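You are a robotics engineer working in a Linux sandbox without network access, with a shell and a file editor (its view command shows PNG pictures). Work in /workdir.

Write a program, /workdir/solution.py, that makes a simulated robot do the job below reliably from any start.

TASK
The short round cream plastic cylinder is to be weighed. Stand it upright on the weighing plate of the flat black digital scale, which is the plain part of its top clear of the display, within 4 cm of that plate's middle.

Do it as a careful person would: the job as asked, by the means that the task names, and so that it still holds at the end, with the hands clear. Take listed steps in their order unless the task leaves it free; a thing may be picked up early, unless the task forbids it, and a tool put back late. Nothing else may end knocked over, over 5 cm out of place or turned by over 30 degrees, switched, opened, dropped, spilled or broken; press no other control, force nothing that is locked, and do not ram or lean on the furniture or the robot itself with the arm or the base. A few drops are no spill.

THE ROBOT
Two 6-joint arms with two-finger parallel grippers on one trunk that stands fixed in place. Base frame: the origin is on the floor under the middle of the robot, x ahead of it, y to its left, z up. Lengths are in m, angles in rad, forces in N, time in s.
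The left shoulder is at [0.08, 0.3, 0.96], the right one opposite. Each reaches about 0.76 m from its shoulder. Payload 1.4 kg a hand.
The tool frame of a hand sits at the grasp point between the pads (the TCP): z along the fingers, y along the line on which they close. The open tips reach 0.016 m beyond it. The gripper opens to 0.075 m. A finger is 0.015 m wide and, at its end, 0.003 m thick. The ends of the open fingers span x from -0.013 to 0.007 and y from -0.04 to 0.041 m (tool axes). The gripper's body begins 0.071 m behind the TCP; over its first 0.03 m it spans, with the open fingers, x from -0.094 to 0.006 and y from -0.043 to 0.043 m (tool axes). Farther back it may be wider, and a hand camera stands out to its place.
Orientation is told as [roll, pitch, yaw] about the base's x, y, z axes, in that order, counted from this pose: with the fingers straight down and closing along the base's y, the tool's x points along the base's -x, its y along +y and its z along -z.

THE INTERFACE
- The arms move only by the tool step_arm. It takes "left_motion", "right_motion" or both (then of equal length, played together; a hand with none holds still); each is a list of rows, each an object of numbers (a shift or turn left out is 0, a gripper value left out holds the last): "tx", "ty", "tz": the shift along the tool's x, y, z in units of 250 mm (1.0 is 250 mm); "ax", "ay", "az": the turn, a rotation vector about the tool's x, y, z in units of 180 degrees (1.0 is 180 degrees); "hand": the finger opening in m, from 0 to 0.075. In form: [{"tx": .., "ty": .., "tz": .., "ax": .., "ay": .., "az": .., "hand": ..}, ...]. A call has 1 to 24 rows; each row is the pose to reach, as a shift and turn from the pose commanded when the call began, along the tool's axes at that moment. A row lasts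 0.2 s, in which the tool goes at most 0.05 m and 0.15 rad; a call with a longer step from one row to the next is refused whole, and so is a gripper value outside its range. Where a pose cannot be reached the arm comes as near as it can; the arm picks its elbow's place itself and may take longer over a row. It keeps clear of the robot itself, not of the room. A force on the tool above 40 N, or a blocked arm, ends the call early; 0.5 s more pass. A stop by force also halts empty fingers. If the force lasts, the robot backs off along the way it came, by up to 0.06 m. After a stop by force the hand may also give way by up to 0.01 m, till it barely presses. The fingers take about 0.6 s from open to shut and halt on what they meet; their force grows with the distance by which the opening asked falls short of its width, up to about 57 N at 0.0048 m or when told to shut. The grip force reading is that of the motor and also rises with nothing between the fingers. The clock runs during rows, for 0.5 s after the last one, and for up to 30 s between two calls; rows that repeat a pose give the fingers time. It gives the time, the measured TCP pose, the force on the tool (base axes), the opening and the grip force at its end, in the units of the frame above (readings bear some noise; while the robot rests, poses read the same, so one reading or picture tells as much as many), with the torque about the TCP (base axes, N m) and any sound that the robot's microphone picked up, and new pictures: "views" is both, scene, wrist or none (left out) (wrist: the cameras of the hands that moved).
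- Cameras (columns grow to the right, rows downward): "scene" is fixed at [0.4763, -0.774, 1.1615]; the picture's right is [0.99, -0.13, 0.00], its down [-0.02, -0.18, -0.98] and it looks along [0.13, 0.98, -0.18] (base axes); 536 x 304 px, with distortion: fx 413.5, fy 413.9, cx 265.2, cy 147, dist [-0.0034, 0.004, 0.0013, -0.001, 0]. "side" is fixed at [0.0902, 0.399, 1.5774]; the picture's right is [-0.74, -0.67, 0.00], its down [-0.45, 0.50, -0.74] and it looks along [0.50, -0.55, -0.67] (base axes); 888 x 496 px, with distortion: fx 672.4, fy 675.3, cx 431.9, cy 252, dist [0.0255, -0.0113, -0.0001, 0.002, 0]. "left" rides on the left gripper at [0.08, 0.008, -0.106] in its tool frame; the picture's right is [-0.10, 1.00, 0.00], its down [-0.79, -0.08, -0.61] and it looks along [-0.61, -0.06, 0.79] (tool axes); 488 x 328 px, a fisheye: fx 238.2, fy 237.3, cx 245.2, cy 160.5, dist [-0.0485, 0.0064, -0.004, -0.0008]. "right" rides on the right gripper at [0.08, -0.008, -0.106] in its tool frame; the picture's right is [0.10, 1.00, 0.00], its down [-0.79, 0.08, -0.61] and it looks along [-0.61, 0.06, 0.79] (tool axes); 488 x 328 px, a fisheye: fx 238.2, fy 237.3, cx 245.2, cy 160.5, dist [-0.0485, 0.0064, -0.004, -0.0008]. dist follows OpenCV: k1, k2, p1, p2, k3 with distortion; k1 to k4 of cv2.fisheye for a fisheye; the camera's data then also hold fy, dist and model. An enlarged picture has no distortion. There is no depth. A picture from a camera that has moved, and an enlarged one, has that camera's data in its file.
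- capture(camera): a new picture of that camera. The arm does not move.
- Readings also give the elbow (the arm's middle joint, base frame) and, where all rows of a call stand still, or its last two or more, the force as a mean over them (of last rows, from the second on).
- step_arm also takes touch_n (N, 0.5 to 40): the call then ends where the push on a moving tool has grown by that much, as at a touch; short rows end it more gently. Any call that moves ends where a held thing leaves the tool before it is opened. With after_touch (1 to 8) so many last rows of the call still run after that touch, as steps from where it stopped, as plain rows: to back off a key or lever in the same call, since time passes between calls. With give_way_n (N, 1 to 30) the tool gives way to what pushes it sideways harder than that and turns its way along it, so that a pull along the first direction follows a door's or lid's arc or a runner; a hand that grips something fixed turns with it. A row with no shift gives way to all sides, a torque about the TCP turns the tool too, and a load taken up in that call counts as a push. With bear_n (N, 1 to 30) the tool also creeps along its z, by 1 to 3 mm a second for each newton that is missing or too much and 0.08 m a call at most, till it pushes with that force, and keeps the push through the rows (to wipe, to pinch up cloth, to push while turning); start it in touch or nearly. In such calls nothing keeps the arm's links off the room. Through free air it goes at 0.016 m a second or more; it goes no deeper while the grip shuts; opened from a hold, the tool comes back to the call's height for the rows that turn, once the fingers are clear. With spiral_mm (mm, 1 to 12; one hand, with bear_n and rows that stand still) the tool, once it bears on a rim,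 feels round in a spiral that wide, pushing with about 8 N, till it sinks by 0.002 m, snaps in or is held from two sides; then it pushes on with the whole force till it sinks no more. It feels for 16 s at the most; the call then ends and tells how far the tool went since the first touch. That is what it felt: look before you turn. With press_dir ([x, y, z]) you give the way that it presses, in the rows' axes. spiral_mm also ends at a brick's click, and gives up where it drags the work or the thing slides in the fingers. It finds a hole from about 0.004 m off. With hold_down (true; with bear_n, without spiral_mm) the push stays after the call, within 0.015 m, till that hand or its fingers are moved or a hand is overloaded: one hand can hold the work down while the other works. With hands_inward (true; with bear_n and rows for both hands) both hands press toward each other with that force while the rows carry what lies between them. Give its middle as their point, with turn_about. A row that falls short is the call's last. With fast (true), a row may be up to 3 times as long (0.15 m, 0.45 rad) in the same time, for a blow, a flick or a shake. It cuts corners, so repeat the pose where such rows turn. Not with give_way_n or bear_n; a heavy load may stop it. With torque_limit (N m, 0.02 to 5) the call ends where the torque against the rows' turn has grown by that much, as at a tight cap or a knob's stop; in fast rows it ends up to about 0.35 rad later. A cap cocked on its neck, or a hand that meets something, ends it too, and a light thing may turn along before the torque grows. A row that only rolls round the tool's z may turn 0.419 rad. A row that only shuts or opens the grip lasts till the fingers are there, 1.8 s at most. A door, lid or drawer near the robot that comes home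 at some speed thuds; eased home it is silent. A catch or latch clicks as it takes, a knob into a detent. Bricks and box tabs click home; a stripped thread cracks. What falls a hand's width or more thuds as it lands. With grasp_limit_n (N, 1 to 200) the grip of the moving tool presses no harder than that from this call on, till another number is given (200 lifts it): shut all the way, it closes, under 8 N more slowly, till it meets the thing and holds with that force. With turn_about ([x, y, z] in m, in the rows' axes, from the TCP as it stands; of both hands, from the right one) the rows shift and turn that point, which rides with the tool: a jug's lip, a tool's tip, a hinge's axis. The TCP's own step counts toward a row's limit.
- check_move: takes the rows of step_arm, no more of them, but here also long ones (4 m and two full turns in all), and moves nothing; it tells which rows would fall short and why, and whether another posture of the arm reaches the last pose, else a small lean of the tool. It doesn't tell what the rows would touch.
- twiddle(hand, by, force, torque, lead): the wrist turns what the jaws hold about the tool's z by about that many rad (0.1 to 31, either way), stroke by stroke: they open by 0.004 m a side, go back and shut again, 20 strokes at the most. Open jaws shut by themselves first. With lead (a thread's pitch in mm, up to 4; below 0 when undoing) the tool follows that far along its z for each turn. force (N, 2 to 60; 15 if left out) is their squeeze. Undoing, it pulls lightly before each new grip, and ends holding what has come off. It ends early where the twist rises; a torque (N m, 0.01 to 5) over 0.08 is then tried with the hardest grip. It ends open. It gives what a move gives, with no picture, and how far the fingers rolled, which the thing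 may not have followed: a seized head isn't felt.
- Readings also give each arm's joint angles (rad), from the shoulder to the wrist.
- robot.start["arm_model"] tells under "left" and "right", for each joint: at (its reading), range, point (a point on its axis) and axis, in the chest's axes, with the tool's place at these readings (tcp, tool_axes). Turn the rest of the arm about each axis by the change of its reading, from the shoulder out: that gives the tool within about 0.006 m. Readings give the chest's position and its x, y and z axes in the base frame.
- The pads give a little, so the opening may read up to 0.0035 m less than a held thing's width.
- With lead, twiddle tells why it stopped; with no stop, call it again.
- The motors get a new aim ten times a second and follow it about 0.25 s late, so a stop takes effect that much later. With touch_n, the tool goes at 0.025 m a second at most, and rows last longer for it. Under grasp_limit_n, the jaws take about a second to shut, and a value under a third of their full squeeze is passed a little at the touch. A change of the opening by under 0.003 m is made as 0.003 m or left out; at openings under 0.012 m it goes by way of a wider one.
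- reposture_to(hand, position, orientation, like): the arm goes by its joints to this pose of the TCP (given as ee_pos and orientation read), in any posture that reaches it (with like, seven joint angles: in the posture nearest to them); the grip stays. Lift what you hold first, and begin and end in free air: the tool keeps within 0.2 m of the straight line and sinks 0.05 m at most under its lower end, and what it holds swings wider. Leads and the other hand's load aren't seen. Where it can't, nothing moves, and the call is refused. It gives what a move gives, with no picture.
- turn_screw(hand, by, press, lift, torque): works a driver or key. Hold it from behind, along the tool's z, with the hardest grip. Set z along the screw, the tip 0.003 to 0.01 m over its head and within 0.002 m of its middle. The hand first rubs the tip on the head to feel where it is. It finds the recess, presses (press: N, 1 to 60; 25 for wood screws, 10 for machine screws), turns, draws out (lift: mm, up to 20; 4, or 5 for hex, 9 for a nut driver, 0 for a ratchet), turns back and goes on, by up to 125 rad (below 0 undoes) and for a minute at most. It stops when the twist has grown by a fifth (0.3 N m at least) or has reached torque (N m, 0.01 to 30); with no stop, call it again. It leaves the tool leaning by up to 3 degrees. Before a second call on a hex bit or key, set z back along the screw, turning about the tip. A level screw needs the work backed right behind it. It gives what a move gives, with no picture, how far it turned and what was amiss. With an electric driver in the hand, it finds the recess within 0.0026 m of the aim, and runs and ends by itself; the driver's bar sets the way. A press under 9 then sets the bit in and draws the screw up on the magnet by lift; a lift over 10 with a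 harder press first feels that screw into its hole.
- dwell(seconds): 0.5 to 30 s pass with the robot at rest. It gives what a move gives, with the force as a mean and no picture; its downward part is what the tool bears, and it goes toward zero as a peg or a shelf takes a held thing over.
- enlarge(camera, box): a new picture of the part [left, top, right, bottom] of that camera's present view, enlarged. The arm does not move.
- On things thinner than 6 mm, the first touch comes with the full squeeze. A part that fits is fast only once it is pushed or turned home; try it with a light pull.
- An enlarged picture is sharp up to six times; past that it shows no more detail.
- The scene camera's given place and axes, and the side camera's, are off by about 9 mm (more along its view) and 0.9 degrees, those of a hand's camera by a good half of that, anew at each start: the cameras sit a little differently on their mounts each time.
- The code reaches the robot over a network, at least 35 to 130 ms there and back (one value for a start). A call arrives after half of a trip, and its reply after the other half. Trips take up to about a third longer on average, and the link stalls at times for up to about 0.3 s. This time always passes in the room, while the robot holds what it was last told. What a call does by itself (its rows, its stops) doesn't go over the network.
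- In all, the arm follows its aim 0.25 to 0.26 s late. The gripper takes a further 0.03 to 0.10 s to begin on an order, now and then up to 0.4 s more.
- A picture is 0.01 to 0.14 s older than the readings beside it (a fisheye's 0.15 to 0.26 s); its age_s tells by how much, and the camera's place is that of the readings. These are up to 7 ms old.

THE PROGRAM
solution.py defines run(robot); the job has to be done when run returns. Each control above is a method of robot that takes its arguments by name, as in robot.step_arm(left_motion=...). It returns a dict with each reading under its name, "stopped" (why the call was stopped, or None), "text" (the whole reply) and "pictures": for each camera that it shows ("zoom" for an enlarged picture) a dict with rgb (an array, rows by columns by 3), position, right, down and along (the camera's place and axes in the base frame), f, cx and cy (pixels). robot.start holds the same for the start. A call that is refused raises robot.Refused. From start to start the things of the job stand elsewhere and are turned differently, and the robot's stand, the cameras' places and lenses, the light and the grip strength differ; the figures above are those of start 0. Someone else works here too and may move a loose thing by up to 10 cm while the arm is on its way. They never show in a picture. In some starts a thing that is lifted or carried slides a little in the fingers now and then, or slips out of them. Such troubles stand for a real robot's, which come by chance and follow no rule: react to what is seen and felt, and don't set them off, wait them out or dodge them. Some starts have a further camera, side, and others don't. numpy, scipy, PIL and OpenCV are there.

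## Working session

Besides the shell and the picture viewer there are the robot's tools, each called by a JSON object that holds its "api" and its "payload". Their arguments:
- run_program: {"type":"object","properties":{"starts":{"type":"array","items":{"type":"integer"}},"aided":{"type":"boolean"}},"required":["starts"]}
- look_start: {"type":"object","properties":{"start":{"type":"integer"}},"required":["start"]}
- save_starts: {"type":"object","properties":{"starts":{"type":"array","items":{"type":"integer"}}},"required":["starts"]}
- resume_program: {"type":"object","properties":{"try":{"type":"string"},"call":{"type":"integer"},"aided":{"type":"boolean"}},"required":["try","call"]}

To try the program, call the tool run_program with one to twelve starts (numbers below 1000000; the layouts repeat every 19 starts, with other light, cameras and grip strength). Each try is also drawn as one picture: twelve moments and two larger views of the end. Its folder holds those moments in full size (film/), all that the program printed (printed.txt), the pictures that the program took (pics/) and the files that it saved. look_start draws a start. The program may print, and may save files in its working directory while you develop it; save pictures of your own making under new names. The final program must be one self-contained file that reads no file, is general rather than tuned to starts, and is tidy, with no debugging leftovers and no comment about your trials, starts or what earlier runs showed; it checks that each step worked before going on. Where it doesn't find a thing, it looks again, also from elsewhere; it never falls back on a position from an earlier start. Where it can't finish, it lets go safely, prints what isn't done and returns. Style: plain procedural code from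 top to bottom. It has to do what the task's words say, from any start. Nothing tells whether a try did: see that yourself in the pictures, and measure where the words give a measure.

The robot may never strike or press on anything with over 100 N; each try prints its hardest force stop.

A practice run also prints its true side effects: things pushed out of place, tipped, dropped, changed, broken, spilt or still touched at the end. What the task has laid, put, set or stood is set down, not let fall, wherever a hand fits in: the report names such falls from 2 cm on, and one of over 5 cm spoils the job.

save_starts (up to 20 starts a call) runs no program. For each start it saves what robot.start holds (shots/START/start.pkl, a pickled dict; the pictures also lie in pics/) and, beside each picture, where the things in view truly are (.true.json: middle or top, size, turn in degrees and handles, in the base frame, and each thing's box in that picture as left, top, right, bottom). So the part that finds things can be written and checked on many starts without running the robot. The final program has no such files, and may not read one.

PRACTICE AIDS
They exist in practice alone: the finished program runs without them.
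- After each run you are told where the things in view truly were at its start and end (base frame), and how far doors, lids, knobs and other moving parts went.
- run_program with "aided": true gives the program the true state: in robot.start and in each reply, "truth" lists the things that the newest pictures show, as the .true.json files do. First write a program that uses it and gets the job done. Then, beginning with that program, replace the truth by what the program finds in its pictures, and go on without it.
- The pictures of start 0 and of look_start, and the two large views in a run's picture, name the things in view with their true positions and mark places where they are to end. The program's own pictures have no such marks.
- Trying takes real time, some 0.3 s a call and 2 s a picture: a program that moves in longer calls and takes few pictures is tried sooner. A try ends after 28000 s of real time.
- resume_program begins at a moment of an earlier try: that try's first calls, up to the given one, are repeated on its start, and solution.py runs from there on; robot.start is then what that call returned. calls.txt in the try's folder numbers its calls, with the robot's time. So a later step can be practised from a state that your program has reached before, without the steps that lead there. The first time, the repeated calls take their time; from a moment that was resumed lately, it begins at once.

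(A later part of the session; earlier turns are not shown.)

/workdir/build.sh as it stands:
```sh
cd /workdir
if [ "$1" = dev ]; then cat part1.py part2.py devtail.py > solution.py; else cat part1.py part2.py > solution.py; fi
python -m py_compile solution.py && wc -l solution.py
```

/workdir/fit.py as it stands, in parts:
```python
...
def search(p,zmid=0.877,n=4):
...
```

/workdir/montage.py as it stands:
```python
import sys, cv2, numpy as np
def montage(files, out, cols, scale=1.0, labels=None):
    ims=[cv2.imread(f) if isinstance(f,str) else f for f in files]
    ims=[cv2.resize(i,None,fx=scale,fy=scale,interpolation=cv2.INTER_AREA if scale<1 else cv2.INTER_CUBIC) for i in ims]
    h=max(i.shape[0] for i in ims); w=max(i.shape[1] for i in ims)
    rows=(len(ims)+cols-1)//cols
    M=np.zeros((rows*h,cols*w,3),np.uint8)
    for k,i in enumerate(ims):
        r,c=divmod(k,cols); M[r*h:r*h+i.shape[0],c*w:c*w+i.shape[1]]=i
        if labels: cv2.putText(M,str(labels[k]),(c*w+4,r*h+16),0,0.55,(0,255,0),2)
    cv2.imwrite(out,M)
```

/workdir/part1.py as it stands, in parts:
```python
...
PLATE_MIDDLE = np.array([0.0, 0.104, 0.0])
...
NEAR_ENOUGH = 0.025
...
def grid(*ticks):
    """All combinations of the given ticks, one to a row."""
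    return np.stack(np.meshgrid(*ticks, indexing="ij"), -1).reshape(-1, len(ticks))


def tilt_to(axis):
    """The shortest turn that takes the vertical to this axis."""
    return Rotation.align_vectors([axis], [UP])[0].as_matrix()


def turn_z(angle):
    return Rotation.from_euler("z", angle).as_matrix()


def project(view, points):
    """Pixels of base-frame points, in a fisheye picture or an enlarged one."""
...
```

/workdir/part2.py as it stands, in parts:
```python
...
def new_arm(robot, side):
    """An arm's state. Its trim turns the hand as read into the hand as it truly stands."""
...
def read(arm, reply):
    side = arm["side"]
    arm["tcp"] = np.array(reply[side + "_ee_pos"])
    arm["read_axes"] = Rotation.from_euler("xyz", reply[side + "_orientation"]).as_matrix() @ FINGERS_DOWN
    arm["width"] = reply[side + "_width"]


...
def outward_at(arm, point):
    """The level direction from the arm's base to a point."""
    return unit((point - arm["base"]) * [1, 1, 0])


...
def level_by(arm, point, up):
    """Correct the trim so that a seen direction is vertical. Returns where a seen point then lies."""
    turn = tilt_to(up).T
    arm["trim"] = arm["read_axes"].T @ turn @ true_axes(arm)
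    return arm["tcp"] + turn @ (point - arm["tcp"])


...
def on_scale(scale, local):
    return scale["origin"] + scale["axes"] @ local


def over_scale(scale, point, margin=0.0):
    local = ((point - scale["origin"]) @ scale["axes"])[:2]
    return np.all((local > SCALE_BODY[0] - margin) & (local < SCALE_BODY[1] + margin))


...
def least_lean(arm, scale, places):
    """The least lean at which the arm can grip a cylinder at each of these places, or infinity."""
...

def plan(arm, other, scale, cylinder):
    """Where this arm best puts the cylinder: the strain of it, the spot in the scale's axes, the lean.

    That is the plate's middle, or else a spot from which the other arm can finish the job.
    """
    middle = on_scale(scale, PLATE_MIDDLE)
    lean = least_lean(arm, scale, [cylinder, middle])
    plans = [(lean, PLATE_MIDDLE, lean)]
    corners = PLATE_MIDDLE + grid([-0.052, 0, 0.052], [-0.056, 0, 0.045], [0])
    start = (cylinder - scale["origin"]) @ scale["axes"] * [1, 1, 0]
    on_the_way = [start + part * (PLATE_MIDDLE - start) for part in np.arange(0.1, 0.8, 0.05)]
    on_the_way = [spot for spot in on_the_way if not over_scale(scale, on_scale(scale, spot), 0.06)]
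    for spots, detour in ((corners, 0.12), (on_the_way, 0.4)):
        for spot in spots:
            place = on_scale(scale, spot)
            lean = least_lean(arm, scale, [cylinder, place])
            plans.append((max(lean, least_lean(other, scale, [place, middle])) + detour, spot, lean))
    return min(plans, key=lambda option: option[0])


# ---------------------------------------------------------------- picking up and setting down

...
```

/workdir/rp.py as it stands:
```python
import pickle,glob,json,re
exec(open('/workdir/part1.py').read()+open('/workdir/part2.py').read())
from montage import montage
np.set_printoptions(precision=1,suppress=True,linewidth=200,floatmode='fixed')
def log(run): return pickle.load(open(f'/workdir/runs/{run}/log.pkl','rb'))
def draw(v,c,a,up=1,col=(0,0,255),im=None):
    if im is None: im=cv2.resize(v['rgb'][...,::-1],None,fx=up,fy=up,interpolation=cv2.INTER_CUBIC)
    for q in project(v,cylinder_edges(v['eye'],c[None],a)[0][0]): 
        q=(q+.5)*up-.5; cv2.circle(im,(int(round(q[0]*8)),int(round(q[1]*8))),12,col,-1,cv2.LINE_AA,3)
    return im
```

{"api": "run_program", "payload": {"starts": [119,124], "aided": true}}

```text
start 119: the program ran to its end; ended at 159 s after 138 calls; force stops 0; side effects: none; picture: runs/012_start119/film.png
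truly, at the start (base frame, m): nylon drift middle [0.52, -0.159, 0.878], turned -156.0 degrees; kitchen scale pan top [0.62, 0.118, 0.878], turned 0.0 degrees; pedal spanner middle [0.55, 0.305, 0.868], turned 2.0 degrees; 8 mm spanner middle [0.528, -0.35, 0.863], turned 90.0 degrees; 28 mm ball bearing middle [0.56, -0.22, 0.863], turned 0.0 degrees; socket middle [0.56, -0.335, 0.773], turned 0.0 degrees; socket middle [0.572, -0.285, 0.773], turned 30.0 degrees; bit tray middle [0.583, -0.285, 0.77], turned 0.0 degrees; adjustable spanner middle [0.545, 0.43, 0.773], turned 95.0 degrees; g clamp middle [0.6, 0.45, 0.873], turned 80.0 degrees; socket middle [0.56, -0.125, 0.773], turned 0.0 degrees; small tub middle [0.6, 0.165, 0.772], turned 0.0 degrees; kitchen scale middle [0.62, 0.1, 0.869], turned 0.0 degrees; pliers middle [0.648, -0.482, 0.868], turned -175.0 degrees; bit tray middle [0.583, -0.065, 0.77], turned 0.0 degrees; chain whip middle [0.69, -0.375, 0.865], turned 2.0 degrees
truly, at the end (base frame, m): nylon drift middle [0.63, 0.116, 0.895], turned -130.0 degrees; kitchen scale pan top [0.62, 0.118, 0.878], turned 0.0 degrees; pedal spanner middle [0.55, 0.305, 0.868], turned 2.0 degrees; 8 mm spanner middle [0.528, -0.35, 0.863], turned 90.0 degrees; 28 mm ball bearing middle [0.56, -0.22, 0.863], turned 0.0 degrees; whip chain middle [0.551, -0.405, 0.864], turned to -0.0 degrees (shut -80.0, open 80.0); whip chain middle [0.55, -0.435, 0.864], turned to 0.0 degrees (shut -80.0, open 80.0); whip chain middle [0.578, -0.451, 0.864], turned to -0.0 degrees (shut -80.0, open 80.0); whip chain middle [0.609, -0.416, 0.864], turned to 0.0 degrees (shut -80.0, open 80.0); g clamp middle [0.6, 0.45, 0.873], turned 80.0 degrees; whip chain middle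 [0.607, -0.44, 0.864], turned to -0.0 degrees (shut -80.0, open 80.0); bit tray middle [0.583, -0.285, 0.77], turned 0.0 degrees; kitchen scale middle [0.62, 0.1, 0.869], turned 0.0 degrees; adjustable spanner middle [0.545, 0.43, 0.773], turned 95.0 degrees; tape measure middle [0.73, 0.32, 0.893], turned 30.0 degrees; pliers middle [0.648, -0.482, 0.868], turned -175.0 degrees
truly, parts that move: kitchen scale tare button slides from 0 (shut) to 2 (open) mm: -0 at the start, -0 to -0 on the way, -0 at the end; whip chain turns from -80 (shut) to 80 (open) degrees: -0 at the start, -0 to -0 on the way, -0 at the end; whip chain turns from -80 (shut) to 80 (open) degrees: -0 at the start, -0 to -0 on the way, -0 at the end; whip chain turns from -80 (shut) to 80 (open) degrees: 0 at the start, 0 to 0 on the way, 0 at the end; whip chain turns from -80 (shut) to 80 (open) degrees: 0 at the start, 0 to 0 on the way, 0 at the end; whip chain turns from -80 (shut) to 80 (open) degrees: -0 at the start, -0 to -0 on the way, -0 at the end; whip chain turns from -80 (shut) to 80 (open) degrees: -0 at the start, -0 to -0 on the way, -0 at the end; upper jockey wheel turns from 0 (shut) to 360 (open) degrees: -0.1 at the start, -0.1 to -0.1 on the way, -0.1 at the end
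The cylinder slipped out of the fingers.
The cylinder stands upright on the middle of the weighing plate.

start 124: the program ran to its end; ended at 144 s after 128 calls; force stops 0; side effects: none; picture: runs/012_start124/film.png
truly, at the start (base frame, m): nylon drift middle [0.551, -0.144, 0.877], turned -106.0 degrees; kitchen scale pan top [0.62, 0.118, 0.878], turned 0.0 degrees; pedal spanner middle [0.55, 0.305, 0.868], turned 2.0 degrees; 8 mm spanner middle [0.528, -0.35, 0.863], turned 90.0 degrees; 28 mm ball bearing middle [0.56, -0.22, 0.863], turned 0.0 degrees; whip chain middle [0.551, -0.405, 0.864], turned to -0.0 degrees (shut -80.0, open 80.0); socket middle [0.56, -0.335, 0.773], turned 0.0 degrees; whip chain middle [0.55, -0.435, 0.864], turned to 0.0 degrees (shut -80.0, open 80.0); bit tray middle [0.583, -0.285, 0.77], turned 0.0 degrees; whip chain middle [0.578, -0.451, 0.864], turned to -0.0 degrees (shut -80.0, open 80.0); adjustable spanner middle [0.545, 0.43, 0.773], turned 95.0 degrees; whip chain middle [0.609, -0.416, 0.864], turned to 0.0 degrees (shut -80.0, open 80.0); whip chain middle [0.607, -0.44, 0.864], turned to -0.0 degrees (shut -80.0, open 80.0); g clamp middle [0.6, 0.45, 0.873], turned 80.0 degrees; small tub middle [0.6, 0.165, 0.772], turned 0.0 degrees; kitchen scale middle [0.62, 0.1, 0.869], turned 0.0 degrees
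truly, at the end (base frame, m): nylon drift middle [0.635, 0.114, 0.895], turned -81.0 degrees; kitchen scale pan top [0.62, 0.118, 0.878], turned 0.0 degrees; pedal spanner middle [0.55, 0.305, 0.868], turned 2.0 degrees; 8 mm spanner middle [0.528, -0.35, 0.863], turned 90.0 degrees; 28 mm ball bearing middle [0.56, -0.22, 0.863], turned 0.0 degrees; whip chain middle [0.551, -0.405, 0.864], turned to -0.0 degrees (shut -80.0, open 80.0); whip chain middle [0.55, -0.435, 0.864], turned to 0.0 degrees (shut -80.0, open 80.0); whip chain middle [0.578, -0.451, 0.864], turned to -0.0 degrees (shut -80.0, open 80.0); whip chain middle [0.609, -0.416, 0.864], turned to 0.0 degrees (shut -80.0, open 80.0); g clamp middle [0.6, 0.45, 0.873], turned 80.0 degrees; whip chain middle [0.607, -0.44, 0.864], turned to -0.0 degrees (shut -80.0, open 80.0); bit tray middle [0.583, -0.285, 0.77], turned 0.0 degrees; kitchen scale middle [0.62, 0.1, 0.869], turned 0.0 degrees; tape measure middle [0.73, 0.32, 0.893], turned 30.0 degrees; pliers middle [0.648, -0.482, 0.868], turned -175.0 degrees; chain whip middle [0.69, -0.375, 0.865], turned 2.0 degrees
truly, parts that move: whip chain turns from -80 (shut) to 80 (open) degrees: -0 at the start, -0 to -0 on the way, -0 at the end; whip chain turns from -80 (shut) to 80 (open) degrees: 0 at the start, 0 to 0 on the way, 0 at the end; whip chain turns from -80 (shut) to 80 (open) degrees: -0 at the start, -0 to -0 on the way, -0 at the end; whip chain turns from -80 (shut) to 80 (open) degrees: 0 at the start, 0 to 0 on the way, 0 at the end; whip chain turns from -80 (shut) to 80 (open) degrees: -0 at the start, -0 to -0 on the way, -0 at the end; kitchen scale tare button slides from 0 (shut) to 2 (open) mm: -0 at the start, -0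 to -0 on the way, -0 at the end; whip chain turns from -80 (shut) to 80 (open) degrees: -0 at the start, -0 to -0 on the way, -0 at the end; first middle tower top drawer slides from 0 (shut) to 300 (open) mm: 0 at the start, 0 to 0 on the way, 0 at the end
The cylinder slipped out of the fingers.
The cylinder stands upright on the middle of the weighing plate.
```

```bash
cd /workdir; for s in 119 124; do echo == $s; grep "^lower\|^transfer\|False\|^approach\|None" runs/012_start$s/dev.txt | cut -c1-90; grep "^plan" runs/012_start$s/dev.txt | uniq | tail -4; done; sh build.sh
```

```text
== 119
approach True trim [-0.2  0.0  0.1] cam [2.3 4.5 1.8]
carry False
transfer False
approach True trim [ 0.0 -0.4  0.0] cam [2.3 4.5 1.8]
find_scale right None trim [ 0.0 -0.4  0.0] cam [2.3 4.5 1.8] true [620.0 118.0 878.0]
lower True expected 884.3 true [586.0 -74.0 877.0]
transfer True
approach True trim [ 2.7  4.0 -1.8] cam [0.0 4.5 3.4]
lower True expected 928.2 true [630.0 116.0 896.0]
transfer True
plan left strain 45 spot [  0.0 104.0   0.0] lean 45
plan left strain 46 spot [  0.0 104.0   0.0] lean 46
plan left strain 45 spot [  0.0 104.0   0.0] lean 45
plan left strain 46 spot [  0.0 104.0   0.0] lean 46
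== 124
approach True trim [-0.1  0.6  0.1] cam [-10.5  -3.4  10.6]
carry False
transfer False
approach True trim [-0.3  0.6  0.2] cam [-10.5  -3.4  10.6]
find_scale right None trim [-0.3  0.6  0.2] cam [-10.5  -3.4  10.6] true [620.0 118.0 878.
lower True expected 888.3 true [574.0 -73.0 878.0]
transfer True
approach True trim [-0.3  1.7 -0.1] cam [-0.8  0.4  1.2]
lower True expected 915.9 true [635.0 114.0 896.0]
transfer True
plan left strain 44 spot [  0.0 104.0   0.0] lean 44
plan right strain 52 spot [-52.0  48.0   0.0] lean 45
plan left strain 46 spot [  0.0 104.0   0.0] lean 46
plan left strain 45 spot [  0.0 104.0   0.0] lean 45
745 solution.py
```

```bash
cd /workdir; grep -h "^plan right" runs/008_start18/dev.txt runs/011_start113/dev.txt runs/011_start132/dev.txt | uniq | cut -c1-70 | tr '\n' ';'; echo; cat > t24.py <<'E'
from rp import *
import time
class R: start=pickle.load(open('shots/17/start.pkl','rb'))
L,Rr=new_arm(R,'left'),new_arm(R,'right'); rng=np.random.default_rng(0)
def seen(arm,M,c):
    arm['trim']=Rotation.from_rotvec([0,np.radians(rng.normal(1,2.3)),0]).as_matrix()
    e=np.r_[rng.normal(.006,.008),rng.normal(0,.014),rng.normal(.004,.009)]
    return {'origin':np.r_[M,.878]-PLATE_MIDDLE+e,'axes':np.eye(3)},c+e*[.5,.7,1]
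t=time.time();n=0
for M,c in(((.67,.118),(.628,-.092)),((.67,.068),(.568,-.18)),((.67,.068),(.566,-.119))):
    bad=0
    for k in range(40):
        c0=np.r_[c,.877]; sl,cl=seen(L,M,c0); sr,cr=seen(Rr,M,c0); a,b=plan(L,Rr,sl,cl),plan(Rr,L,sr,cr); n+=2
        if a[1] is PLATE_MIDDLE and np.isfinite(a[0]): continue
        if np.isinf(b[0]): bad+=1; continue
        if b[1] is not PLATE_MIDDLE: bad+=np.isinf(plan(L,Rr,sl,on_scale(sl,b[1]))[0]); n+=1
    print(M,c,'gives up',bad,'of 40')
print('s/plan',(time.time()-t)/n)
E
python t24.py
python - <<'E'
s=open('/workdir/part2.py').read()
old=s[s.index('def plan(arm'):s.index('# ---------------------------------------------------------------- picking up')]
new='''def effort(arm, scale, start, goal, slack):
    """Strain and lean for taking the cylinder to a goal, falling short of it by the slack at most."""
    for short in np.linspace(0, slack, 3):
        lean = least_lean(arm, scale, [start, goal - short * outward_at(arm, goal)])
        if np.isfinite(lean):
            return lean + 15 * short, lean
    return np.inf, np.inf


def plan(arm, other, scale, cylinder):
    """Where this arm best puts the cylinder: the strain of it, the spot in the scale's axes, the lean.

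    That is the plate's middle, or else a spot from which the other arm can finish the job.
    """
    middle = on_scale(scale, PLATE_MIDDLE)
    strain, lean = effort(arm, scale, cylinder, middle, NEAR_ENOUGH)
    plans = [(strain, PLATE_MIDDLE, lean)]
    corners = PLATE_MIDDLE + grid([-0.052, 0, 0.052], [-0.056, 0, 0.045], [0])
    start = (cylinder - scale["origin"]) @ scale["axes"] * [1, 1, 0]
    on_the_way = [start + part * (corners[0] - start) for part in np.arange(0.1, 0.8, 0.05)]
    on_the_way = [spot for spot in on_the_way if not over_scale(scale, on_scale(scale, spot), 0.06)]
    for spots, detour in ((corners, 0.12), (on_the_way, 0.4)):
        for spot in spots:
            place = on_scale(scale, spot)
            strain, lean = effort(arm, scale, cylinder, place, 0.016)
            if np.isfinite(strain):
                strain = max(strain, effort(other, scale, place, middle, NEAR_ENOUGH)[0])
            plans.append((strain + detour, spot, lean))
    return min(plans, key=lambda option: option[0])


'''
new=new.replace('corners[0] - start','PLATE_MIDDLE - start')
open('/workdir/part2.py','w').write(s.replace(old,new))
E
echo after; python t24.py
```

```text
plan right strain 60 spot [-52.0  48.0   0.0] lean 53;plan right strain 59 spot [-52.0  48.0   0.0] lean 52;plan right strain 61 spot [-52.0  48.0   0.0] lean 54;plan right strain 60 spot [-52.0  48.0   0.0] lean 53;plan right strain 59 spot [-52.0  48.0   0.0] lean 52;plan right strain inf spot [  0.0 104.0   0.0] lean inf;plan right strain 59 spot [-52.0  48.0   0.0] lean 52;plan right strain 60 spot [-52.0  48.0   0.0] lean 53;plan right strain 57 spot [-52.0  48.0   0.0] lean 50;plan right strain inf spot [  0.0 104.0   0.0] lean inf;
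(0.67, 0.118) (0.628, -0.092) gives up 14 of 40
(0.67, 0.068) (0.568, -0.18) gives up 4 of 40
(0.67, 0.068) (0.566, -0.119) gives up 0 of 40
s/plan 0.03807005424373197
after
(0.67, 0.118) (0.628, -0.092) gives up 2 of 40
(0.67, 0.068) (0.568, -0.18) gives up 0 of 40
(0.67, 0.068) (0.566, -0.119) gives up 0 of 40
s/plan 0.07533780252857572
```

```bash
cd /workdir; sh build.sh; python - <<'E'
import ast,re
s=open('solution.py').read(); t=ast.parse(s)
names=[n.name for n in t.body if isinstance(n,ast.FunctionDef)]+[x.id for n in t.body if isinstance(n,ast.Assign) for x in ast.walk(n.targets[0]) if isinstance(x,ast.Name)]
print('unused',[n for n in names if len(re.findall(r'\b%s\b'%n,s))<2])
print('long',[(i+1,len(l)) for i,l in enumerate(s.split('\n')) if len(l)>115])
print([l.strip() for l in s.split('\n') if re.search(r'truth|open\(|pickle|print\(|debug|earlier',l)])
E
sed -n '/^def survey/,/^# ---.*planning/p' solution.py; md5sum solution.py
```

```text
756 solution.py
unused ['turn_z', 'run']
long [(548, 118)]
['print("The cylinder slipped out of the fingers.")', 'print("The cylinder stands upright on the middle of the weighing plate.")', 'print("Not done: the cylinder was not seen standing on the middle of the weighing plate.")']
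def survey(robot, arm):
    """Look from one high pose after another. Returns the scale and the cylinder's centre, or None for each."""
    scale = cylinder = None
    for lookout in LOOKOUTS:
        go_high(robot, arm, *lookout)
        look(robot, arm)
        seen = find_scale(arm, BENCH_Z + SCALE_HEIGHT, 0.07)
        if seen:
            up = seen["axes"][:, 2]
            scale = arm["scale"] = {"origin": level_by(arm, seen["origin"], up), "axes": tilt_to(up).T @ seen["axes"]}
        cylinder = find_cylinder(robot, arm) or cylinder
        if scale and cylinder:
            break
    return scale, cylinder and cylinder[0]


# ---------------------------------------------------------------- planning
3cb166289d1c3bb4703d372332d5a96c  solution.py
```

```bash
cd /workdir; python - <<'E'
s=open('part1.py').read()
s=s.replace('''def turn_z(angle):
    return Rotation.from_euler("z", angle).as_matrix()


''','')
open('part1.py','w').write(s)
s=open('part2.py').read()
s=s.replace('''            scale = arm["scale"] = {"origin": level_by(arm, seen["origin"], up), "axes": tilt_to(up).T @ seen["axes"]}
''','''            scale = {"origin": level_by(arm, seen["origin"], up), "axes": tilt_to(up).T @ seen["axes"]}
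            arm["scale"] = scale
''')
open('part2.py','w').write(s)
E
sh build.sh; grep -c turn_z solution.py; md5sum solution.py
```

```text
753 solution.py
0
f5a62dc1ad92d577f6305adea1c6c6f9  solution.py
```

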